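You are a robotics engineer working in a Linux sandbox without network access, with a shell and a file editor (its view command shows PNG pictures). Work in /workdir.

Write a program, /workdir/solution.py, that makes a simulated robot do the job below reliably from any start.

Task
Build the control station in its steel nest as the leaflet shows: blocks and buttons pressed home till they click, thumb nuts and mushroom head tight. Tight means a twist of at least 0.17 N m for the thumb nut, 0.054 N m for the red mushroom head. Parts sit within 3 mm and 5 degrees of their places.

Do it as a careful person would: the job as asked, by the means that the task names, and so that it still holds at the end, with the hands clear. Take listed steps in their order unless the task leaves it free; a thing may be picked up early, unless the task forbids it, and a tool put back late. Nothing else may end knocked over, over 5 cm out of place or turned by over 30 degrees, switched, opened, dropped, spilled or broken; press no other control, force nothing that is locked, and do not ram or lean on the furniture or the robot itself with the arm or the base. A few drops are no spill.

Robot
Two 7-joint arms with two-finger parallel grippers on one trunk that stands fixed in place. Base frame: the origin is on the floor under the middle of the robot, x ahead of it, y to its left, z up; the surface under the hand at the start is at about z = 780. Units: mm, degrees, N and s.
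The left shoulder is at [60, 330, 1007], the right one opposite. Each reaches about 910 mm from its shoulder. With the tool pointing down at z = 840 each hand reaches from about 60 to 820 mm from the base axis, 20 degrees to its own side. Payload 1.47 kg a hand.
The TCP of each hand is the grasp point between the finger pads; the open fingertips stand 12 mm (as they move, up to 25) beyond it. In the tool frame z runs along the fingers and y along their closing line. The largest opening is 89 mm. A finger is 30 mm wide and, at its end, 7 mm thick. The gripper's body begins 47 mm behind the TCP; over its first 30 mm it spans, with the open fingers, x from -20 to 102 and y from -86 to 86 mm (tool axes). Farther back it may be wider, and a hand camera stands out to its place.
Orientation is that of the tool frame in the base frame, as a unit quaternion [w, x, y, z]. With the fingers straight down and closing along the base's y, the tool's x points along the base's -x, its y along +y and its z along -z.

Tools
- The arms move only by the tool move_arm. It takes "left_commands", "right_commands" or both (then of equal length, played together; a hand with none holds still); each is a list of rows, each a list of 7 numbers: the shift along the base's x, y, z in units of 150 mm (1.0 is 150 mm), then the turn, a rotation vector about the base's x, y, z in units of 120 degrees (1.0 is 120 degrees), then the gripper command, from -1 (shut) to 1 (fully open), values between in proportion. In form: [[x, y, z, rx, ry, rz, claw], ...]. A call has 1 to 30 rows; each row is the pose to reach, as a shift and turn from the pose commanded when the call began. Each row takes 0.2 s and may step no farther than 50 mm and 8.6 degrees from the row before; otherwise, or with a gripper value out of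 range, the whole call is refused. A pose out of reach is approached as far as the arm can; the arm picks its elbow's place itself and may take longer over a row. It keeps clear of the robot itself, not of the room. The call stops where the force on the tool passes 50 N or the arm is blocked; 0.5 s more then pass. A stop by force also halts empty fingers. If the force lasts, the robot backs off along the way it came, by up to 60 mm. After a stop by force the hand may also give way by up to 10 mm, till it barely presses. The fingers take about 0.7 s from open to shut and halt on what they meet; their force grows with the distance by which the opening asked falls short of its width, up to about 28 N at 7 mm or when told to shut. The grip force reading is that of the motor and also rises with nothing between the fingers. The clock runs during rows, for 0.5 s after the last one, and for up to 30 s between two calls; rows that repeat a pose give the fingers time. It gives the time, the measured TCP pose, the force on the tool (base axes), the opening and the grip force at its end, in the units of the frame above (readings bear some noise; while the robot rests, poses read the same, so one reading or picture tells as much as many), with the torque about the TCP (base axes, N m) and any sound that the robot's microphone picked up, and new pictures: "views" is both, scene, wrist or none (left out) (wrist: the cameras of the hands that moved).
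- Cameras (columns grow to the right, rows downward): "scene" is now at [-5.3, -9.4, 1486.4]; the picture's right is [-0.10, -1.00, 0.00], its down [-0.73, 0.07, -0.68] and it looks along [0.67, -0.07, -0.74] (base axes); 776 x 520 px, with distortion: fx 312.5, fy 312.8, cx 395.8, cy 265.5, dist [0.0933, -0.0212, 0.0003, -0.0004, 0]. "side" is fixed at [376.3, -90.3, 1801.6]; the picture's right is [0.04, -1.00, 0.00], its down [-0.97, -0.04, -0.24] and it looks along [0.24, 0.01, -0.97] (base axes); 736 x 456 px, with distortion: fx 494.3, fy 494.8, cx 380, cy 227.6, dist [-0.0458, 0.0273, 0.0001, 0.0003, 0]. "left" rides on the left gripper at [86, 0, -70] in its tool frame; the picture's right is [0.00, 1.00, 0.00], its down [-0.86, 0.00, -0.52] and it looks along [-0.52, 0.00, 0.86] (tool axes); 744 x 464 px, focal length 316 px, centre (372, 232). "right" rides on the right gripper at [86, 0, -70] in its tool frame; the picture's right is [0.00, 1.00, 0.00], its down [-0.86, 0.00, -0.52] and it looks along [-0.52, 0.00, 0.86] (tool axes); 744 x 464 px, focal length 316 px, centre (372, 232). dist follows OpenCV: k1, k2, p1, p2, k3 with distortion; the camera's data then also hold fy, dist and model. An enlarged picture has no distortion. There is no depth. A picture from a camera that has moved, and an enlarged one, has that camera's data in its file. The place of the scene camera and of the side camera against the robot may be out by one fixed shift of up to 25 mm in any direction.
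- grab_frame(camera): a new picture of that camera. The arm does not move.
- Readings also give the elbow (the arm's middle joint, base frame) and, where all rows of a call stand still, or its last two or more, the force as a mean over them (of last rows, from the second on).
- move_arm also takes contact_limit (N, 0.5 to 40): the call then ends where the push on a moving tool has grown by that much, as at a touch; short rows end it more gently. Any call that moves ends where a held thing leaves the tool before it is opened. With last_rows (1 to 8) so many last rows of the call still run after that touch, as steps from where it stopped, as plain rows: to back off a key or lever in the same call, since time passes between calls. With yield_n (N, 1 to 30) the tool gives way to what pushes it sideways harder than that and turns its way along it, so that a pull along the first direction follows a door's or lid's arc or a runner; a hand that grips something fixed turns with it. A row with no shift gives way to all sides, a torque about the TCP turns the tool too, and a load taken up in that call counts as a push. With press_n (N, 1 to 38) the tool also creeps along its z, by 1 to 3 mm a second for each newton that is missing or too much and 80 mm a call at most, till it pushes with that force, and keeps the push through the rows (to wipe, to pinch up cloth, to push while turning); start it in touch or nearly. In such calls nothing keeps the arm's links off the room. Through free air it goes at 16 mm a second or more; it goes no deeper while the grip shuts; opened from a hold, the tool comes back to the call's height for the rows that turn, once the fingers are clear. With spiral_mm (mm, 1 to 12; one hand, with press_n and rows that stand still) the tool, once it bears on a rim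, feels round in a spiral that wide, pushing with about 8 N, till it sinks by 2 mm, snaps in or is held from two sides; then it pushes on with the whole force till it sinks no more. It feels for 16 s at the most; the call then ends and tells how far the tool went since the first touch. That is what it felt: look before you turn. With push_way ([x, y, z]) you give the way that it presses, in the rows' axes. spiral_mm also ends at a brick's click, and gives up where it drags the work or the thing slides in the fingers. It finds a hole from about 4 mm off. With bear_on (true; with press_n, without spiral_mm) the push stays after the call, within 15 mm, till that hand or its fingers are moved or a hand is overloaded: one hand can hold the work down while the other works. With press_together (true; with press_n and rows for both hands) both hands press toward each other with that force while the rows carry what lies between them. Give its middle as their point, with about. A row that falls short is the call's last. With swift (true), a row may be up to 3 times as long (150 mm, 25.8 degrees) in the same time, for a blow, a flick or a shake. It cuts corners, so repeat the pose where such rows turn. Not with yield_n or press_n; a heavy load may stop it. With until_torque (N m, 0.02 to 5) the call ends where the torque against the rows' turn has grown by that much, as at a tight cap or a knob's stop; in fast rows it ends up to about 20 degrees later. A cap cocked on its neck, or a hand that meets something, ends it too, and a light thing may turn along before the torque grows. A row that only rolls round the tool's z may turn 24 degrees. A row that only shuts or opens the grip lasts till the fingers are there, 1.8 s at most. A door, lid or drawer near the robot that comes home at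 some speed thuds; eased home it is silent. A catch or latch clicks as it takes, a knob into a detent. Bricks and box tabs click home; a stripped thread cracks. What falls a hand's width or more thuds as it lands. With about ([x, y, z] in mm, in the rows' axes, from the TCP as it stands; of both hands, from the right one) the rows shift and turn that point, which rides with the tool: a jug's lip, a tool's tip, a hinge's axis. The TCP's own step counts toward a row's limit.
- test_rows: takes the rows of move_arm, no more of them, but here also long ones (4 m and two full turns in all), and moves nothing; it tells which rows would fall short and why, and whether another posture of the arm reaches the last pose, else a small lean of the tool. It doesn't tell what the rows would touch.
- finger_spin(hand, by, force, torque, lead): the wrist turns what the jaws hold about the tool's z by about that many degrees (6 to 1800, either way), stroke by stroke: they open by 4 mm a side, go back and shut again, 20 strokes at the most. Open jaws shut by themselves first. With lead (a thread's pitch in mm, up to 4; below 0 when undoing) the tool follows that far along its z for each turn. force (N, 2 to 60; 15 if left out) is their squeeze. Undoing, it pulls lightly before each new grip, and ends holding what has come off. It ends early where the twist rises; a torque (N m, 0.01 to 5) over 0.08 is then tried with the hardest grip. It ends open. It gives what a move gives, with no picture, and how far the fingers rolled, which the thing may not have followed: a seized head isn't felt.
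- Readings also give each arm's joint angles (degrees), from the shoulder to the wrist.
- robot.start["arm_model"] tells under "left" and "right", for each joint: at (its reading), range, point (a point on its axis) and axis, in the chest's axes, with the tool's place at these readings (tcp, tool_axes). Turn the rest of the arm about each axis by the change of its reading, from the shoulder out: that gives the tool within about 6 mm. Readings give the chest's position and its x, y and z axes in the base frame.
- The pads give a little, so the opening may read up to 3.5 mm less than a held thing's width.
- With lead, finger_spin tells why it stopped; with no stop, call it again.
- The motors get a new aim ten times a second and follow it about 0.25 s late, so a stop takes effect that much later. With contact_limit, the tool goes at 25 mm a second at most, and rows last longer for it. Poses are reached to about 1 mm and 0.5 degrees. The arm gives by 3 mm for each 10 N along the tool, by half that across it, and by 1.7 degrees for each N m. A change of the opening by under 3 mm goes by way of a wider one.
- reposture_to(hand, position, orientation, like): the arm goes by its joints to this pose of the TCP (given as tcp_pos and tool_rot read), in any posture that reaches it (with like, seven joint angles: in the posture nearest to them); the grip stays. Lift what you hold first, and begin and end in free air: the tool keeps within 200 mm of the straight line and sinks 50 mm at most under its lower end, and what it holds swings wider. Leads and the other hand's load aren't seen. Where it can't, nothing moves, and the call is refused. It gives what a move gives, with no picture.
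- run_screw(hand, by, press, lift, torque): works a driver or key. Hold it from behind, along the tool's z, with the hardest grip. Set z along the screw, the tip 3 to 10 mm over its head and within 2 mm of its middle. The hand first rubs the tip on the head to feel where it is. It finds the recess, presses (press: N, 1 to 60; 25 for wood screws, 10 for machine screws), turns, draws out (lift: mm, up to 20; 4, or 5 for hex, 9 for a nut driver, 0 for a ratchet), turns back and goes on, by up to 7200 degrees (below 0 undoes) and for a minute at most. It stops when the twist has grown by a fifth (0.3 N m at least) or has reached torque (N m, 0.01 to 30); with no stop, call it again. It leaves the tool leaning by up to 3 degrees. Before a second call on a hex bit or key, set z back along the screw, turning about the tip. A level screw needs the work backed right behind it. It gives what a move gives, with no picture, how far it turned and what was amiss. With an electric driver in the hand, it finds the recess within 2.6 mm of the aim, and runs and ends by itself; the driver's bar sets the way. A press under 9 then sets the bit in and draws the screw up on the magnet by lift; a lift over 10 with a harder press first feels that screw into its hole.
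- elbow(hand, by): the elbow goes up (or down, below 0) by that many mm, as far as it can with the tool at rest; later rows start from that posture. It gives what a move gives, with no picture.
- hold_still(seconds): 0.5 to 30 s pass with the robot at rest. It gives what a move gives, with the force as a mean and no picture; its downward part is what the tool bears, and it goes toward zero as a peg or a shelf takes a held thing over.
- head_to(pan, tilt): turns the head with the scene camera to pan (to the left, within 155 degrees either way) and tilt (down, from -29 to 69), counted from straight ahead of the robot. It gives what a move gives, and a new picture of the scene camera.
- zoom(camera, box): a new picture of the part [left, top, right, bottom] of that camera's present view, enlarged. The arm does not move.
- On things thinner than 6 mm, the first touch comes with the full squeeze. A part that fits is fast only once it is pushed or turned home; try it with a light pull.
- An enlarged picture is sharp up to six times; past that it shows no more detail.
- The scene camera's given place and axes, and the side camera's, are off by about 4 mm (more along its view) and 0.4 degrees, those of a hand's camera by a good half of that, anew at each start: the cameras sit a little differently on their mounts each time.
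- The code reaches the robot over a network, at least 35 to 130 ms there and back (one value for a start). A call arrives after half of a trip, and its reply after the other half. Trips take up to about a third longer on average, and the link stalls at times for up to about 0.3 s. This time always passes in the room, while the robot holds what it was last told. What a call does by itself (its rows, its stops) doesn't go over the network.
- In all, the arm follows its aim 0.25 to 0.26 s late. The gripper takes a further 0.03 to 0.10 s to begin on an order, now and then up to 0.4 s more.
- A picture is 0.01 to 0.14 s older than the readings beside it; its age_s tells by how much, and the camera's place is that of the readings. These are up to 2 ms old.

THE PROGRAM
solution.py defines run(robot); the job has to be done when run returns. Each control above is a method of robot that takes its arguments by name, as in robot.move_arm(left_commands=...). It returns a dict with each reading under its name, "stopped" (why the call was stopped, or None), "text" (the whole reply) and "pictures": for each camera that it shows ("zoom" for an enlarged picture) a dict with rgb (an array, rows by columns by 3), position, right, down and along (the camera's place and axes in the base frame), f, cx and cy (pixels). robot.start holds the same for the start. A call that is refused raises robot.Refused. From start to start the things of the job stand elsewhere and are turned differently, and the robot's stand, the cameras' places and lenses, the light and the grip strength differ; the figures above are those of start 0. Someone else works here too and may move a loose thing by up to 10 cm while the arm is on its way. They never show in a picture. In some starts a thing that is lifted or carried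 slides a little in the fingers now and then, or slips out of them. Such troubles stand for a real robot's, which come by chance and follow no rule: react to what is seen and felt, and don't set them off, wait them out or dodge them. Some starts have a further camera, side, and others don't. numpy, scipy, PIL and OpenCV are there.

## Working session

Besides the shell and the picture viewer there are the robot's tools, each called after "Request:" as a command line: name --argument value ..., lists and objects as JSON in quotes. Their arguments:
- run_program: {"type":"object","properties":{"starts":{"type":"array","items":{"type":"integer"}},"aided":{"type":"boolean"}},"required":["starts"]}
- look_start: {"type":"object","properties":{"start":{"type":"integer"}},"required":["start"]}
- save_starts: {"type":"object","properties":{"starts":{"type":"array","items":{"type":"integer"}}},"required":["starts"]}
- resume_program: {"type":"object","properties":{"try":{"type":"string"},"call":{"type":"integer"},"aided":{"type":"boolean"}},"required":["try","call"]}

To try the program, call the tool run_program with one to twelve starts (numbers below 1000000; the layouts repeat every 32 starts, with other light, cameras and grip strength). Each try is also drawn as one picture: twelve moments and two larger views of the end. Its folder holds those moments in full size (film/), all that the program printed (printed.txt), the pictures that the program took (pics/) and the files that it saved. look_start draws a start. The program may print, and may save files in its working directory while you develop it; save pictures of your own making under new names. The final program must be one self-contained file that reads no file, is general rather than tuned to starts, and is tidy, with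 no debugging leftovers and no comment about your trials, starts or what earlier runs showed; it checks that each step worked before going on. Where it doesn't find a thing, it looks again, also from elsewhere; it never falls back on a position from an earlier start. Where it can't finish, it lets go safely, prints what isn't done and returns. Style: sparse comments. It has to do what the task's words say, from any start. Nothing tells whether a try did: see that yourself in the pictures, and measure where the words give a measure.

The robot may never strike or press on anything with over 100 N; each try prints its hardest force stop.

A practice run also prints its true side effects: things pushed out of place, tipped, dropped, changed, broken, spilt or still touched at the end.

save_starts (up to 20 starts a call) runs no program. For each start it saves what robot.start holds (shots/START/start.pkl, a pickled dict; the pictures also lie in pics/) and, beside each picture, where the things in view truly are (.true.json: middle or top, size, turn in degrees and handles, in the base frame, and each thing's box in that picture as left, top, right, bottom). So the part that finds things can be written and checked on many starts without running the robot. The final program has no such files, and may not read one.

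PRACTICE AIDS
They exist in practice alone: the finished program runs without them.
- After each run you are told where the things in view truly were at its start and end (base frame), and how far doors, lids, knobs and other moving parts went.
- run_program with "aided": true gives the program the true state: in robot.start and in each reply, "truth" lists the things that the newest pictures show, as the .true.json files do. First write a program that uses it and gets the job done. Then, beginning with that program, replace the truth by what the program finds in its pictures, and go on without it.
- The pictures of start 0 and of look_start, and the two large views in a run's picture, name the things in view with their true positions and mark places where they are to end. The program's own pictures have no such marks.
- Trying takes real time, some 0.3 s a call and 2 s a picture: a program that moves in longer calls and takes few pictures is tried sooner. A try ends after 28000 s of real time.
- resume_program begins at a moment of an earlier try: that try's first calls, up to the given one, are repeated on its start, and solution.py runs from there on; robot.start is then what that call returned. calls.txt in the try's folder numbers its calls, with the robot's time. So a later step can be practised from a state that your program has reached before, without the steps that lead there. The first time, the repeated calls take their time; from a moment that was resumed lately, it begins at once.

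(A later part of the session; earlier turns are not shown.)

```bash
cd /workdir; cat dev/d_arm.py dev/f_plan.py
```

```text
# ---------------------------------------------------------------- arms

class Arm:
    def __init__(self, robot, name):
        self.robot, self.name = robot, name
        self.side = 1 if name == "left" else -1
        self.shoulder = vec(*robot.start["chest position"]) + (60, 330 * self.side, 0)
        self.rest = tool_pose([330, 430 * self.side, 1090], -90 * self.side)
        self.lens, self.camera_offsets = Lens(), []
        self.claw, self.held, self.clicks, self.tried = FULL_OPENING, None, 0, Counter()
        self.read(robot.start)

    def call(self, control, **arguments):
        try:
            return getattr(self.robot, control)(**arguments)
        except self.robot.Refused as refusal:
            raise Trouble(f"the robot refused: {refusal}") from refusal

    def read(self, reply, aim=None):
        """Takes in the readings, and averages them into an estimate of the commanded pose."""
        w, x, y, z = reply[self.name + "_tool_rot"]
        self.pose = Pose(reply[self.name + "_tcp_pos"], Rotation.from_quat([x, y, z, w]).as_matrix())
        self.force = vec(*reply[self.name + "_contact_force"])
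        self.torque = vec(*reply[self.name + "_wrist_torque"])
        self.elbow = vec(*reply[self.name + "_elbow"])
        self.width = reply[self.name + "_gripper_width"]
        self.twist = self.side * reply[self.name + "_joint angles"][6]
        self.stopped = reply["stopped"] or ""
        self.clicks += "snap" in reply["text"]
        if aim is None or self.stopped or not self.pose.near(aim, 3, 1.5):
            self.aim, self.trust = self.pose, 1
            return
        self.trust = min(self.trust + 1, 4)
        turn = rot(rotvec_of(self.pose.R @ aim.R.T) / self.trust)
        self.aim = Pose(aim.p + (self.pose.p - aim.p) / self.trust, turn @ aim.R)

    @property
    def load(self):
        return Thing(self.held.shape, self.pose @ self.held.pose)

    def posture(self, pose):
        """With the elbow up: the distance from shoulder to wrist, and the wrist's twist and bend."""
        z = pose.R[:, 2]
        out = pose.p - WRIST_BEHIND * z - self.shoulder
        forearm = unit(unit(out) - 0.9 * UP * np.sqrt(max(0, 1 - (np.linalg.norm(out) / 725) ** 2)))
        aside = unit(forearm - (forearm @ z) * z)
        twist = np.degrees(np.arctan2(aside @ pose.R[:, 1], aside @ pose.R[:, 0]))
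        return np.linalg.norm(out - WRIST_ASIDE * aside), twist, angle_between(forearm, z)

    def strain(self, pose):
        """Zero for an easy pose, infinite for one out of reach."""
        stretch, twist, bend = self.posture(pose)
        if not 200 < stretch < WRIST_REACH or abs(twist) > MOST_TWIST or bend < 12 or pose.p[0] < 280:
            return np.inf
        return max(0, stretch - 600) / 15 + max(0, abs(twist) - 130) / 20 + abs(twist) / 400 + max(0, 28 - bend) / 6

    def unwound_yaw(self, pose, twist):
        nominal = twist + 180 + bearing(pose.p - self.shoulder)
        return nominal + wrap(tool_yaw(pose) - nominal)

    def path(self, goals, step=45, turn=8):
        """Poses along straight lines that turn the way the wrist allows."""
        pose, poses = self.aim, []
        yaw = self.unwound_yaw(pose, self.twist)
        for goal in goals:
            if poses and goal.near(pose, 0.1, 0.1):
                continue
            small = goal.near(pose, 100, 20)
            swing = wrap(tool_yaw(goal) - yaw) if small else self.unwound_yaw(goal, self.posture(goal)[1]) - yaw
            tilt = rotvec_of(about_z(-swing) @ goal.R @ pose.R.T)
            count = int(1 + max(np.linalg.norm(goal.p - pose.p) / step, (abs(swing) + np.linalg.norm(tilt)) / turn))
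            for t in np.arange(1, count + 1) / count:
                poses.append(Pose(pose.p + t * (goal.p - pose.p), about_z(t * swing) @ rot(t * tilt) @ pose.R))
            pose, yaw = goal, yaw + swing
        return poses

    def send(self, shifts, aim=None, **options):
        claw = float(np.clip(2 * self.claw / FULL_OPENING - 1, -1, 1))
        rows = [[float(v) for v in vec(*shift) / ROW_UNITS] + [claw] for shift in shifts]
        self.read(self.call("move_arm", **{self.name + "_commands": rows}, **options), aim)
        if self.held and self.width < 10:
            raise Trouble("it slipped out of the fingers")

    def play(self, poses, **options):
        """Runs the poses as rows; False if the robot stopped on the way."""
        while poses:
            shifts = []
            for pose in poses[:30]:
                turn = rotvec_of(pose.R @ self.aim.R.T)
                if np.linalg.norm(turn) > 150 and shifts:
                    break
                shifts.append((*pose.p - self.aim.p, *turn))
            self.send(shifts, poses[len(shifts) - 1], **options)
            if self.stopped:
                return False
            poses = poses[len(shifts):]
        return True

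    def move(self, *goals, step=45):
        poses = self.path(goals, step)
        if not self.play(poses + poses[-1:]):
            raise Trouble("the arm was stopped: " + self.stopped)

    def settle(self, goal, mm=0.4, tries=3):
        for _ in range(tries):
            self.move(goal, step=20)
            if np.linalg.norm((self.pose.p - goal.p)[:2]) < mm:
                break

    def feel(self, goal, force):
        """Moves till it touches something; True if it did."""
        return not self.play(self.path([goal], 5), contact_limit=force)

    def press(self, force, rows=6, slide=(0, 0)):
        self.send([[*slide, 0, 0, 0, 0]] * rows, press_n=force, push_way=[0, 0, -1])

    def grip(self, opening):
        self.claw = opening
        self.send([[0] * 6] * 2, self.aim)

    def turn(self, degrees, about=None, **options):
        """Turns clockwise: round the tool's own axis, or round an upright axis through a point."""
        axis, step, pivot = (self.aim.R[:, 2], 23.5, self.aim.p) if about is None else (-UP, 8, about)
        turns = np.outer(np.linspace(0, degrees, int(np.ceil(abs(degrees) / step)) + 1)[1:], axis)
        if about is not None:
            options["about"] = (about - self.aim.p).tolist()
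        self.send([(0, 0, 0, *turn) for turn in turns], nudged(self.aim, vec(0, 0, 0, *turns[-1]), pivot), **options)

    def take_posture(self, pose):
        x, y, z, w = Rotation.from_matrix(pose.R).as_quat()
        like = [-self.side * bearing(pose.p - self.shoulder), 0, 0, 110, 0, 65, self.side * self.posture(pose)[1]]
        self.read(self.call("reposture_to", hand=self.name, position=pose.p.tolist(),
                            orientation=[float(v) for v in (w, x, y, z)], like=[float(v) for v in like]))

    @property
    def elbow_aside(self):
        wrist = self.pose.p - WRIST_BEHIND * self.pose.R[:, 2]
        return abs((self.elbow - self.shoulder) @ unit(np.cross(UP, wrist - self.shoulder)))

    def lift_elbow(self):
        self.read(self.call("elbow", hand=self.name, by=200), self.aim)

    def view(self, box):
        picture = self.call("zoom", camera=self.name, box=[int(round(v)) for v in box])["pictures"]["zoom"]
        self.camera_offsets.append(picture["position"] - self.pose(CAMERA.p))
        return View(picture, self.lens, self.width, self.camera_offsets)

    def look(self, *clouds, margin=14):
        """An enlarged picture that holds these points."""
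        local = (self.pose @ CAMERA @ self.lens.mount).inverse()(np.vstack(clouds))
        pixels = PICTURE / 2 + FOCAL * local[:, :2] / np.maximum(local[:, 2:], 20)
        low, high = np.clip(pixels.min(0) - margin, 0, PICTURE), np.clip(pixels.max(0) + margin, 0, PICTURE)
        half = PICTURE / 2 * np.clip(((high - low) / PICTURE).max(), 1 / 4, 1)
        middle = np.clip((low + high) / 2, half, PICTURE - half)
        return self.view([*(middle - half), *(middle + half)])


# ---------------------------------------------------------------- grips and paths

HOVER, LEAST_GAP = 55, 0.8


class Grip:
    """A way to hold a shape, given by the pose of the pads' ends in the shape's frame."""

    def __init__(self, ends, width, play, cost):
        self.pose = ends @ Pose([0, 0, -tip_reach(width)])
        self.width, self.opening, self.cost = width, width + play, cost
        self.centred = not ends.p[:2].any() and ends.tilt > 149


def grips(width, turns, asides, heights, leans=(0, 12, 22, 30), plays=(12, 7), cost=0):
    """Grips from above in all combinations; the earlier a choice is listed, the better."""
    return [Grip(tool_pose(about_z(turn % 180) @ [aside, 0, height], turn, lean), width, play,
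                 cost + abs(aside - asides[0]) / np.ptp(asides) * 2 + 1.5 * heights.index(height) + lean / 8 + k / 2)
            for turn, aside, height, lean, (k, play) in product(turns, asides, heights, leans, enumerate(plays))]


def righting_grips(width, turns, point):
    """Slanted grips round a point, with which a fallen part can be given a quarter turn."""
    return [Grip(tool_pose(point, turn, lean) @ Pose([aside, 0, depth]), width, play, 10 + abs(aside) / 7 - depth / 4)
            for turn, lean, aside, depth, play in product(turns, (58, 66, -24, -32, 148, 156), (0, -7, 7), (7, 3), (12, 7))]


GRIPS = {BOX: grips(56, (0, 180), (0, -20, 20, -40, 40), (13, 18), (0, 12, 22), plays=(16, 8)),
         COVER: grips(56, (0, 180), (0, -20, 20, -40, 40), (6, 12), (0, 12, 22), plays=(16, 8)),
         GLAND: grips(20, (0, 180), (9, 12, 0), (6, 11.5, 15)) + righting_grips(20, (0, 180), (0, 0, 10)),
         NUT: grips(24, (0,), (0, -7, 7), (5, 8, 11.5)) + righting_grips(24, (0,), (0, 0, 10)),
         MUSHROOM: grips(40, (0,), (0, -7, 7), (7, 11.5)) + righting_grips(40, (0,), (0, 0, 13)),
         **{shape: grips(29, (0,), (0, -8, 8), (13.5, 16, 9)) + righting_grips(29, (0,), (0, 0, 16))
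            for shape in BUTTONS.values()},
         **{shape: grips(20, (90,), (0, -6, 6, -12, 12), (16, 21, 25)) + righting_grips(20, (90,), (0, 0, 18))
            + grips(BLOCK_LENGTHS[colour], (0,), (0, -8, 8), (16, 21, 25), cost=1)
            + righting_grips(BLOCK_LENGTHS[colour], (0,), (0, 0, 18)) for colour, shape in BLOCKS.items()}}


def spins(shape):
    count = shape.symmetry or 24
    return [Pose(R=about_z(360 * k / count)) for k in range(count)]


def hand_boxes(opening, width):
    """Low and high corners, in the tool frame, of one side of the hand as it closes from opening to width."""
    tip, half = tip_reach(width), opening / 2
    boxes = vec((-15, 15, width / 2, half + 8, tip), (-8, 8, width / 2, half + 14, tip - 10),
                (-14, 14, 0, half + 16, tip - 38), (-14, 14, 0, half + 52, tip - 55),
                (-28, 28, 0, 56 + opening / 3, -45), (0, 103, 0, 22, -55), (-55, 55, 0, 60, -77))
    return np.c_[boxes[:, [0, 2]], np.full(len(boxes), -250)], boxes[:, [1, 3, 4]]


def gap(points, low, high):
    outside = np.maximum(np.maximum(low - points[:, None], points[:, None] - high), 0)
    return np.sqrt((outside ** 2).sum(-1).min(initial=1e4))


class Room:
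    """The obstacles as they are now, but for one thing."""

    def __init__(self, bench, without=None):
        self.bench, self.points = bench, bench.obstacles(without)
        self.tree = KDTree(self.points[:, :2])

    def near(self, pose, radius):
        return self.points[self.tree.query_ball_point(pose.p[:2], radius)]

    def for_hand(self, tool, opening, width):
        low, high = hand_boxes(opening, width)
        rise = np.minimum(low * tool.R[2], high * tool.R[2])
        lowest = tool.p[2] + (rise[:, 0] + rise[:, 2] - high[:, 1] * abs(tool.R[2, 1])).min()
        points = self.near(tool, 135 + 150 * np.hypot(*tool.R[2, :2]))
        local = tool.inverse()(points[points[:, 2] > lowest - 15])
        local[:, 1] = abs(local[:, 1])
        slim = (local[:, 0] < 30) & (local[:, 0] > -30) & (local[:, 1] < high[0, 1] + 25)
        return min(gap(local[slim | (local[:, 2] < -15)], low, high), lowest - self.bench.floor(tool.p), 15)

    def for_load(self, shape, pose):
        points = self.near(Pose(pose(shape.middle)), shape.radius + 20)
        return gap(pose.inverse()(points), shape.low, shape.high)

    def for_arm(self, arm, tool):
        if arm.held:
            return min(self.for_hand(tool, arm.width, arm.width), self.for_load(arm.held.shape, tool @ arm.held.pose))
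        return self.for_hand(tool, max(arm.claw, arm.width), min(arm.claw, arm.width))

    def lifted(self, arm, tool):
        return next((tool.raised(z) for z in range(0, 200, 10) if self.for_arm(arm, tool.raised(z)) > 8), tool)

    def crowding(self, tool, grip):
        """How tight it is for the hand here, and on its way down."""
        room = self.for_hand(tool, grip.opening, grip.width)
        if room > LEAST_GAP and tool.R[2, 2] > -0.99:
            room = min(room, *[self.for_hand(tool.raised(z), grip.opening, grip.width) for z in (15, 35)])
        return max(0, 6 / room - 1) if room > LEAST_GAP else np.inf


def effort(arm, tool):
    """The arm's strain here and on its way down; the fingers must close along the level."""
    return max(arm.strain(tool), arm.strain(tool.raised(HOVER))) if abs(tool.R[2, 1]) < 0.45 else np.inf


class Site:
    """A pose of a shape, with the best spin of each grip there."""

    def __init__(self, room, shape, pose):
        self.room, self.shape, self.pose, self.known = room, shape, pose, {}

    def best(self, arm, grip):
        if (arm, grip) not in self.known:
            tools = [(self.pose @ spin @ grip.pose, spin) for spin in spins(self.shape)]
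            found = np.inf, None
            for cost, tool, spin in sorted(((effort(arm, tool), tool, spin) for tool, spin in tools), key=first):
                if cost < found[0] - 0.3:
                    found = min(found, (cost + self.room.crowding(tool, grip), spin), key=first)
            self.known[arm, grip] = found
        return self.known[arm, grip]


class Transfer:
    def __init__(self, cost, arm, grip, source, goal):
        self.cost, self.arm, self.grip = cost, arm, grip
        self.pick_spin, self.goal_spin = source.best(arm, grip)[1], goal.best(arm, grip)[1]
        self.goal = goal.pose @ self.goal_spin


def best_transfer(arms, source, goal, limit=np.inf):
    found = None
    for grip in sorted(GRIPS[source.shape], key=lambda grip: grip.cost):
        for arm in arms:
            cost = grip.cost + 2 * arm.tried[grip]
            for site in (source, goal):
                cost += site.best(arm, grip)[0] if cost < limit else 0
            if cost < limit:
                found, limit = Transfer(cost, arm, grip, source, goal), cost
    return found


def free_spots(room, shape, near, rests):
    """Poses on bare bench, the handiest first."""
    bare = room.bench.bare
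    bare = bare[bare[:, 2] > min(shape.radius, 40) + 6]
    spare = np.minimum(bare[:, 2] + 15, room.tree.query(bare[:, :2])[0]) - min(shape.radius, 40)
    merit = np.linalg.norm(bare[:, :2] - near[:2], axis=1) - 6 * spare.clip(max=50) + 2 * (400 - bare[:, 0]).clip(0)
    chosen = []
    for x, y, _ in bare[spare > 15][np.argsort(merit[spare > 15])]:
        if all(np.hypot(x - a, y - b) > 55 for a, b in chosen):
            chosen.append((x, y))
            for rest, yaw in product(rests, (90, 0, 45, 135, 270, 180) if shape.symmetry or rests[0][2, 2] < 1 else (0,)):
                pose = upright([x, y, room.bench.height], yaw) @ shape.resting(rest)
                if room.for_load(shape, pose) > 12:
                    yield pose


def route(arm, room, goal):
    """Way points to the goal, as low as keeps the hand and its load clear."""
    start = arm.aim

    def drawn_in(pose):
        out = (pose.p - arm.shoulder) * [1, 1, 0]
        return pose.shifted(-unit(out) * np.clip(np.linalg.norm(out) - 520, 0, 160))

    hanging = start.p[2] - (start @ arm.held.pose)(arm.held.shape.cloud)[:, 2].min() if arm.held else 26
    reach = max(WRIST_REACH, arm.posture(start)[0], arm.posture(goal)[0]) + 4
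    options = []
    for z in max(room.bench.height + 44 + hanging, min(start.p[2], goal.p[2])) + vec(0, 15, 30, 50, 75, 110, 160):
        up, over = start.at_height(max(z, start.p[2])), goal.at_height(max(z, goal.p[2]))
        for ways in ([up, over], [up, drawn_in(up), drawn_in(over), over]):
            poses = arm.path(ways, 20, 10)[len(arm.path([up], 20, 10)) - 1:]
            if all(arm.posture(pose)[0] < reach for pose in poses):
                options.append((min(room.for_arm(arm, pose) for pose in poses), ways + [goal]))
                if options[-1][0] > 12:
                    return options[-1][1]
    gap_left, ways = max(options, key=first, default=(0, None))
    if gap_left < LEAST_GAP:
        raise Trouble("there is no clear way")
    return ways
```

```bash
cd /workdir; cat dev/g_task.py
```

```text
# ---------------------------------------------------------------- the job

class Step:
    """A part's seat on its base; it meets the base at entry over that seat, and a thread begins at thread."""

    def __init__(self, shape, base, offset, entry, hover=42, push=8, click=False, thread=0, pitch=0, torque=0):
        self.shape, self.base, self.offset, self.entry, self.hover = shape, base, offset, entry, hover
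        self.push, self.click, self.thread, self.pitch, self.torque = push, click, thread, pitch, torque
        self.part, self.done = None, False

    def seat(self, bench):
        return bench.placed(self.base).pose @ self.offset


def leaflet():
    return [Step(BOX, NEST, Pose([0, 0, 10]), 8),
            *[Step(BLOCKS[colour], BOX, Pose([x, 0, 4]), 7, push=15, click=True) for colour, x in PLACES.items()],
            *[Step(GLAND, BOX, upright([104.5 * end, 0, 10], 90 - 90 * end), 20, push=6) for end in (1, -1)],
            Step(COVER, BOX, Pose([0, 0, 30]), 17, hover=48),
            *[Step(NUT, COVER, Pose([x, 0, 22]), 14, push=3, thread=6, pitch=1, torque=0.18) for x in STUDS],
            *[Step(BUTTONS[colour], COVER, Pose([x, 0, 12]), 10, push=14, click=True) for colour, x in PLACES.items()],
            Step(MUSHROOM, BUTTONS[RED], Pose([0, 0, 28]), 10, push=3, thread=5, pitch=1.25, torque=0.06)]


SURVEY_BOX = 140, 0, 604, 289
STATIONS = [((560, 480, 320), -90, 0), ((560, 300, 320), -90, 0), ((530, 130, 320), -90, 0), ((470, 130, 260), 15, -20),
            ((530, 150, 320), 90, 0), ((560, 350, 320), 90, 0), ((480, 380, 260), 45, -20)]
FAR_STATIONS = [((480, 380, 300), 40, -48), ((480, 130, 300), 10, -48)]
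FEEL_AROUND = np.vstack([radius * rim(1, 0.5)[start::step, :2] for radius, start, step in ((0.8, 0, 3), (1.6, 1, 2), (2.4, 0, 1))])
TORQUE_NOISE = 0.09


class Scout:
    """Moves the hands about, and keeps the map of the bench up to date."""

    def __init__(self, robot):
        self.arms = [Arm(robot, "left"), Arm(robot, "right")]
        self.bench, self.leads = Bench(), []

    def park(self, arm):
        if not arm.pose.near(arm.rest, 10, 10):
            arm.move(*route(arm, Room(self.bench), arm.rest))
            if arm.elbow_aside > 60:
                arm.take_posture(arm.rest)

    def go(self, arm, goal):
        for other in self.arms:
            if other is not arm:
                self.park(other)
        room = Room(self.bench)
        arm.move(*route(arm, room, room.lifted(arm, goal)))
        if arm.elbow_aside > 150:
            arm.lift_elbow()

    def stereo_views(self, arm, pose):
        arm.claw, views = FULL_OPENING, []
        for side in (-1, 1):
            self.go(arm, pose.shifted(side * pose.R @ CAMERA.R @ [26, 14, 0]))
            views.append(arm.view(SURVEY_BOX))
        return views

    def tour(self, shift=(0, 0, 0)):
        """Pairs of views down on the bench, and across it."""
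        views, far_views = [], []
        for arm in self.arms:
            for stations, taken in ((STATIONS, views), (FAR_STATIONS, far_views)):
                for (x, y, z), yaw, lean in stations:
                    place = vec(x, y * arm.side, self.bench.height + z) + shift
                    taken += self.stereo_views(arm, tool_pose(place, yaw * arm.side, lean))
        return views, far_views

    def finger_close_up(self, arm):
        for yaw in (-50, 50, -90):
            self.go(arm, tool_pose([430, 250 * arm.side, self.bench.height + 150], yaw * arm.side))
            view = arm.look(arm.pose(vec(*product((-15, 15), (-59, 59), (-22, 14)))), margin=18)
            view.fingers = Thing(finger_shape(FULL_OPENING), view.tool)
            if calibrate_on_fingers(view) > 0.75:
                return view
        raise Trouble("the hand camera does not show its fingers clearly")

    def get_ready(self):
        bench = self.bench
        for arm in self.arms:
            arm.grip(FULL_OPENING)
            arm.take_posture(arm.rest)
        close_ups = [self.finger_close_up(arm) for arm in self.arms]
        views, far_views = self.tour()
        for arm in self.arms:
            balance(arm.lens, [view for view in views if view.lens is arm.lens])
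        bench.search(views, WORK_AREA)
        for rough, reaches in ((True, (6, 4, 3, 2, 1.5)), (False, (2, 1.5, 1))):
            level = [bench.laid(thing) for thing in bench.things
                     if thing.shape not in TRAYS and (rough or thing.level)]
            bench.height += calibrate(close_ups, views, level, reaches)
            bench.review(views)
        self.take_stock(views, far_views)

    def take_stock(self, views, far_views):
        self.bench.search(views, WORK_AREA)
        self.bench.map_out(views, far_views)
        self.leads = self.bench.lumps()[-5:]

    def look_around(self, point):
        arm = min(self.arms, key=lambda arm: np.linalg.norm(point - arm.shoulder))
        out = (point - arm.shoulder) * [1, 1, 0]
        place = arm.shoulder + unit(out) * np.clip(np.linalg.norm(out) - 30, 350, 580)
        place[0], place[2] = max(place[0], 340), self.bench.height + 250
        return [view for turn in (-60, 60) for view in self.stereo_views(arm, tool_pose(place, bearing(out) + turn))]

    def lose(self, part):
        for group in (self.bench.loose, self.bench.built):
            if part in group:
                group.remove(part)
        self.leads.append(part.middle)

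    def find(self, shape):
        """Follows up the leads on all that is missing, and if need be tours the bench again from other places."""
        bench = self.bench
        for shift in ((-40, 0, -30), (20, 0, 30), None):
            while self.leads and bench.missing():
                point = self.leads.pop()
                views = self.look_around(point)
                bench.review(views)
                for fallen in (False, True):
                    if bench.missing():
                        bench.search(views, (point[:2] - 170, point[:2] + 170), fallen)
            self.leads.clear()
            if any(thing.shape is shape for thing in bench.loose + bench.fixed):
                return
            if shift:
                views, far_views = self.tour(shift)
                bench.review(views)
                self.take_stock(views, far_views)
                self.leads += [thing.middle for thing in bench.built[:1]]
        raise Trouble(f"the {shape.name} was not found")


class Handler(Scout):
    """Picks parts up and puts them down."""

    def confirm(self, arm, part):
        """Refits the part in a close picture."""
        view, others = arm.look(part.cloud, margin=25), self.bench.around(part)
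        found = self.bench.refined(part, [view] + part.views[:4] * (not part.level), others)
        if judge(found, [view], others)[0] < CERTAIN:
            found = best([self.bench.refined(part, [view], others), self.bench.best_turned(part, [view])])
        if found.score < SURE:
            self.bench.refuted.append(part)
            self.lose(part)
            raise Trouble("it is not where it was")
        part.adopt(found)

    def sight_load(self, arm, view):
        """Updates where the part sits in the fingers; True if the picture shows it clearly."""
        shape, pose, axes = arm.held.shape, view.tool @ arm.held.pose, about_z(tool_yaw(view.tool))
        found = fit(Thing(shape, pose), [view], (1.5, 0.5, 0.05, 0.05, 0.05, 1), (), (2.5, 1.5, 1, 0.7), axes)
        if not found.pose.near(pose, 0.5, 1) or not 0 < arm.held.edge_score < found.edge_score + 0.1:
            starts = [nudged(pose, np.r_[0, 0, -drop, turn * axes[:, 1]], view.tool([0, 0, 15]))
                      for drop, turn in product((0, 4), (0, -10, 10))]
            free = [fit(Thing(shape, start), [view], (3, 0.5, 3, 2, 8, 1), (), axes=axes) for start in starts]
            found = plainer(found, max(free, key=lambda thing: thing.edge_score))
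        if found.edge_score > SURE:
            arm.held.pose, arm.held.edge_score = view.tool.inverse() @ found.pose, found.edge_score
        view.loads.append(Thing(shape, view.tool @ arm.held.pose))
        return found.edge_score > SURE

    def pick(self, part, transfer):
        arm, grip = transfer.arm, transfer.grip
        planned = part.pose @ transfer.pick_spin @ grip.pose
        arm.claw = grip.opening
        self.go(arm, planned.raised(HOVER))
        self.confirm(arm, part)
        pose = part.pose @ transfer.pick_spin
        tool = pose @ grip.pose
        if not tool.near(planned, 12, 15) or effort(arm, tool) + Room(self.bench, part).crowding(tool, grip) == np.inf:
            raise Trouble("it needs another grip")
        arm.settle(tool.raised(HOVER - 10), 0.8, 2)
        arm.feel(tool, 4)
        if not arm.pose.near(tool, 3, 3):
            self.lose(part)
            raise Trouble("something is in the way of the fingers")
        arm.grip(0)
        if abs(arm.width - grip.width + 1) > 3.5:
            self.lose(part)
            raise Trouble("the fingers missed it")
        x, _, z = arm.pose.inverse()(pose.p)
        self.bench.loose.remove(part)
        arm.held = Thing(part.shape, Pose([x, 0, z], grip.pose.R.T))
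        if not self.sight_load(arm, arm.look(part.cloud)) or arm.feel(arm.aim.raised(22), 10):
            self.lose(self.let_go(arm))
            raise Trouble("the fingers have no good hold")

    def let_go(self, arm, play=7):
        part, arm.held = arm.load, None
        arm.grip(arm.width + play)
        return part

    def put_down(self, arm, pose):
        self.go(arm, pose.raised(HOVER) @ arm.held.pose.inverse())
        clear = self.sight_load(arm, arm.look(arm.load.cloud))
        tool = pose @ arm.held.pose.inverse()
        arm.feel(tool.raised(-5), 3)
        early = arm.pose.p[2] - tool.p[2]
        if early > 12:
            self.bench.bare[np.linalg.norm(self.bench.bare[:, :2] - pose.p[:2], axis=1) < 60, 2] = 0
            raise Trouble("the spot is taken")
        part = self.bench.laid(self.let_go(arm))
        self.bench.loose.append(part)
        if early > 4 or not clear:
            self.lose(part)
        arm.move(arm.aim.raised(HOVER), step=20)

    def empty_hands(self):
        for arm in self.arms:
            if arm.held and arm.width < 10:
                self.lose(self.let_go(arm))
            elif arm.held:
                room, shape, hold = Room(self.bench), arm.held.shape, arm.held.pose.inverse()
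                rests = [max(shape.rests, key=lambda rest: rest[2] @ arm.load.pose.R[2])]
                poses = (spot @ spin for spot in free_spots(room, shape, arm.pose.p, rests) for spin in spins(shape))
                fitting = (pose for pose in poses if effort(arm, pose @ hold) < 2 and room.for_arm(arm, pose @ hold) > 1)
                self.put_down(arm, next(fitting, self.bench.laid(arm.load).pose))
            elif arm.claw == 0:
                arm.grip(arm.width + 8)

    def relay(self, part, seat=None):
        """A move to a free spot: upright and in reach of the seat, or on its side if it stands on its head."""
        room, shape, overturned = Room(self.bench, part), part.shape, part.pose.tilt > 135
        source, goal = Site(room, shape, part.pose), seat and Site(room, shape, seat)
        near = (part.pose.p + seat.p) / 2 if seat and part.pose.tilt < 45 else part.pose.p
        for spot in islice(free_spots(room, shape, near, shape.rests[1:-1] if overturned else shape.rests[:1]), 60):
            stop = Site(room, shape, spot)
            if overturned or not seat or best_transfer(self.arms, stop, goal, 9):
                there = best_transfer(self.arms, source, stop, 24)
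                if there:
                    return there
        return None

    def plan(self, shape, seat):
        """The next move: a part to its seat, or to a spot from where it can get there, or a neighbour out of its way."""
        parts, moves = [thing for thing in self.bench.loose if thing.shape is shape], []
        for part in parts:
            room = Room(self.bench, part)
            direct = best_transfer(self.arms, Site(room, shape, part.pose), Site(room, shape, seat), 14)
            relay = None if direct and direct.cost < 9 else self.relay(part, seat)
            moves += [(move.cost + 5 * (move is relay), part, move, move is direct) for move in (direct, relay) if move]
        if moves:
            return min(moves, key=first)[1:]
        centres = vec(seat.p, *[part.middle for part in parts])
        for distance, other in sorted(((gap(other.cloud, centres, centres), other) for other in self.bench.loose), key=first):
            relay = distance < 60 and other not in parts and self.relay(other)
            if relay:
                return other, relay, False
        for part in parts:
            self.bench.refuted.append(part)
            self.lose(part)
        raise Trouble("no hand can get hold of it")


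class Builder(Handler):
    """Puts the parts in their places."""

    def __init__(self, robot):
        super().__init__(robot)
        self.steps = leaflet()

    def sight_seat(self, step, views):
        base = self.bench.placed(step.base)
        found = fit(base, views, (1.5, 1.5, 0.05, 0.05, 0.05, 0.3), self.bench.around(base), (4, 2.5, 1.5, 1, 0.7))
        return (found if found.edge_score > SURE else base).pose @ step.offset

    def feel_in(self, arm, step, seat):
        """Slides the part about under a light push till it sinks in; True if it did."""
        arm.press(3, rows=6)
        for offset in FEEL_AROUND:
            miss = arm.load.pose.p - seat.p
            if miss[2] < step.entry - 2.8:
                return True
            caught = miss[2] < step.entry - 1.5 or np.linalg.norm(arm.force[:2]) > 5
            arm.press(3, rows=3, slide=0.15 * arm.force[:2] if caught else np.clip(offset - miss[:2], -2, 2))
        return False

    def enter(self, arm, step, transfer):
        """Brings the held part over its seat and lowers it in; gives the seat as seen from close by."""
        def tool(height):
            return (seat @ transfer.goal_spin).raised(height) @ arm.held.pose.inverse()

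        def sight():
            views.append(arm.look(arm.load.cloud, window))
            if not self.sight_load(arm, views[-1]):
                raise Trouble("it sits badly in the fingers")
            return self.sight_seat(step, views)

        seat, views, aside = step.seat(self.bench), [], min(70, step.shape.radius + 12)
        window = self.bench.placed(step.base).cloud
        window = window[np.linalg.norm(window - seat.p, axis=1) < step.shape.radius + 35]
        self.go(arm, min((tool(step.hover) @ Pose([0, y, 0]) for y in (-aside, aside)), key=arm.strain))
        seat = sight()
        for _ in range(2):
            if effort(arm, tool(step.thread)) + Room(self.bench).crowding(tool(step.thread), transfer.grip) == np.inf:
                raise Trouble("it cannot be put in with this hold")
            arm.move(tool(step.hover))
            arm.move(tool(step.entry + 5), step=15)
            seat = sight()
            arm.settle(tool(step.entry + 3))
            if self.feel_in(arm, step, seat):
                return seat
            arm.move(tool(step.entry + 8), step=15)
            seat = sight()
        raise Trouble("it does not go in")

    def push_home(self, arm, step, seat, clicks):
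        for push in (step.push, step.push + 10 * step.click, step.push + 18 * step.click):
            arm.press(push, rows=8)
            down = arm.load.pose.p[2] - seat.p[2] < step.thread + 2.5
            if arm.clicks > clicks if step.click else down:
                return
        arm.press(1)
        if not step.click or not arm.feel(arm.aim.raised(8), 5) or not down:
            arm.feel(arm.aim.raised(step.entry + 5), 10)
            if arm.stopped:
                self.lose(self.let_go(arm))
            raise Trouble("it does not go home")

    def seated(self, step, part, views, height):
        """The part as the views show it, if that is at this height over its seat."""
        seat, others = step.seat(self.bench).raised(height), self.bench.around(part)
        expected = min((seat @ spin for spin in spins(step.shape)), key=lambda pose: np.linalg.norm(pose.R - part.pose.R))
        found = fit(Thing(step.shape, expected), views, (1, 1, 0.3, 0.3, 0.3, 1), others, (2.5, 1.5, 1))
        return found if found.score > DOUBTFUL and found.pose.near(expected, 2.8, 4) else None

    def verify(self, arm, step, part, height=0):
        arm.move(arm.aim.raised(50), step=20)
        return (self.seated(step, part, [arm.look(part.cloud, margin=40)], height)
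                or self.seated(step, part, self.look_around(part.middle), height))

    def install(self, arm, step, transfer):
        clicks = arm.clicks
        self.push_home(arm, step, self.enter(arm, step, transfer), clicks)
        part = self.let_go(arm, transfer.grip.opening - transfer.grip.width)
        step.part = self.verify(arm, step, part, step.thread) or (part if step.click else None)
        if step.part is None:
            self.lose(part)
            raise Trouble("it is not in its place")
        self.bench.built.append(step.part)
        step.done = not step.thread

    def widest_stroke(self, step):
        """The arm, the grip and the yaws between which the part is best turned."""
        room, place, strokes = Room(self.bench, step.part), step.seat(self.bench).p, []
        for arm, grip in product(self.arms, [grip for grip in GRIPS[step.shape] if grip.centred and grip.cost < 4]):
            yaws = bearing(place - arm.shoulder) + 180 + np.arange(145, -146, -10)
            tools = [upright(place, yaw) @ grip.pose for yaw in yaws]
            costs = [max(effort(arm, tool), room.crowding(tool, grip) - 6) for tool in tools]
            for free, run_of in groupby(zip(costs, yaws), key=lambda pair: pair[0] < np.inf):
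                own_costs, own_yaws = zip(*run_of)
                if free and len(own_yaws) > 4:
                    cost = 60 / len(own_yaws) + np.mean(own_costs) + grip.cost + arm.tried[step]
                    strokes.append((cost + arm.pose.near(arm.rest, 10, 10), arm, grip, own_yaws[0], own_yaws[-1]))
        if not strokes:
            raise Trouble("no hand can turn it")
        return min(strokes, key=first)[1:]

    def tighten(self, arm, step, most, about):
        """Turns on in small steps; True as soon as the readings leave no doubt that it is tight."""
        twists = []
        for _ in range(int(most / 2.5)):
            arm.turn(2.5, about)
            twists.append(arm.torque[2])
            if any(np.mean(twists[-n:]) - TORQUE_NOISE / np.sqrt(n) > step.torque for n in range(1, len(twists) + 1)):
                return True
            if len(twists) > 11 and np.mean(twists[-12:]) < 0.3 * step.torque:
                break
        return False

    def screw(self, step):
        """Turns the part down its thread stroke by stroke, and the last bit gently."""
        arm, grip, start, end = self.widest_stroke(step)
        arm.tried[step] += 1
        place, turned, felt = step.part.pose.p * [1, 1, 0] + step.seat(self.bench).p * UP, 0, False
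        about = None if grip.pose.tilt > 179 else place
        arm.claw = grip.opening
        self.go(arm, upright(place, start).raised(step.thread + 30) @ grip.pose)
        for _ in range(int((step.thread / step.pitch + 4) * 360 / (start - end))):
            height = max(0, step.thread - turned / 360 * step.pitch - 0.5)
            arm.settle(upright(place, start).raised(height) @ grip.pose, 0.6, 2)
            arm.grip(0)
            if abs(arm.width - grip.width) > 4:
                break
            if felt and self.tighten(arm, step, min(100, start - end), about):
                step.done = True
                break
            if not felt:
                arm.turn(start - end, about, until_torque=0.65 * step.torque)
            felt = bool(arm.stopped)
            stroke = (start - tool_yaw(arm.pose) + 10) % 360 - 10
            turned += stroke
            arm.grip(grip.opening)
            arm.turn(-max(stroke, 1), about)
        arm.grip(grip.opening)
        down = self.verify(arm, step, step.part)
        step.done = step.done and down is not None
        if down:
            step.part.adopt(down)
        elif not any(self.verify(arm, step, step.part, height) for height in (step.thread, step.thread / 2)):
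            self.lose(step.part)
            step.part = None
        if not step.done:
            raise Trouble("it is not tight")

    def advance(self, step):
        self.empty_hands()
        if step.part:
            return self.screw(step)
        self.find(step.shape)
        part, transfer, direct = self.plan(step.shape, step.seat(self.bench).raised(step.thread))
        transfer.arm.tried[transfer.grip] += 1
        self.pick(part, transfer)
        if direct:
            self.install(transfer.arm, step, transfer)
        else:
            self.put_down(transfer.arm, transfer.goal)
        transfer.arm.tried[transfer.grip] -= 1

    def build(self):
        self.get_ready()
        self.find(NEST)
        for step in self.steps:
            for _ in range(14):
                if not step.done:
                    attempt(step.shape.name, self.advance, step)
            if not step.done:
                break

    def stand_clear(self):
        self.empty_hands()
        for arm in self.arms:
            self.park(arm)


def attempt(what, action, *arguments):
    try:
        action(*arguments)
        return True
    except Trouble as trouble:
        print(f"{what}: {trouble}")
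        return False


def run(robot):
    builder = Builder(robot)
    attempt("looking over the bench", builder.build)
    for _ in range(3):
        if attempt("standing clear", builder.stand_clear):
            break
    left = [step.shape.name for step in builder.steps if not step.done]
    print("Not done: " + ", ".join(left) if left else "The control station is built.")
```

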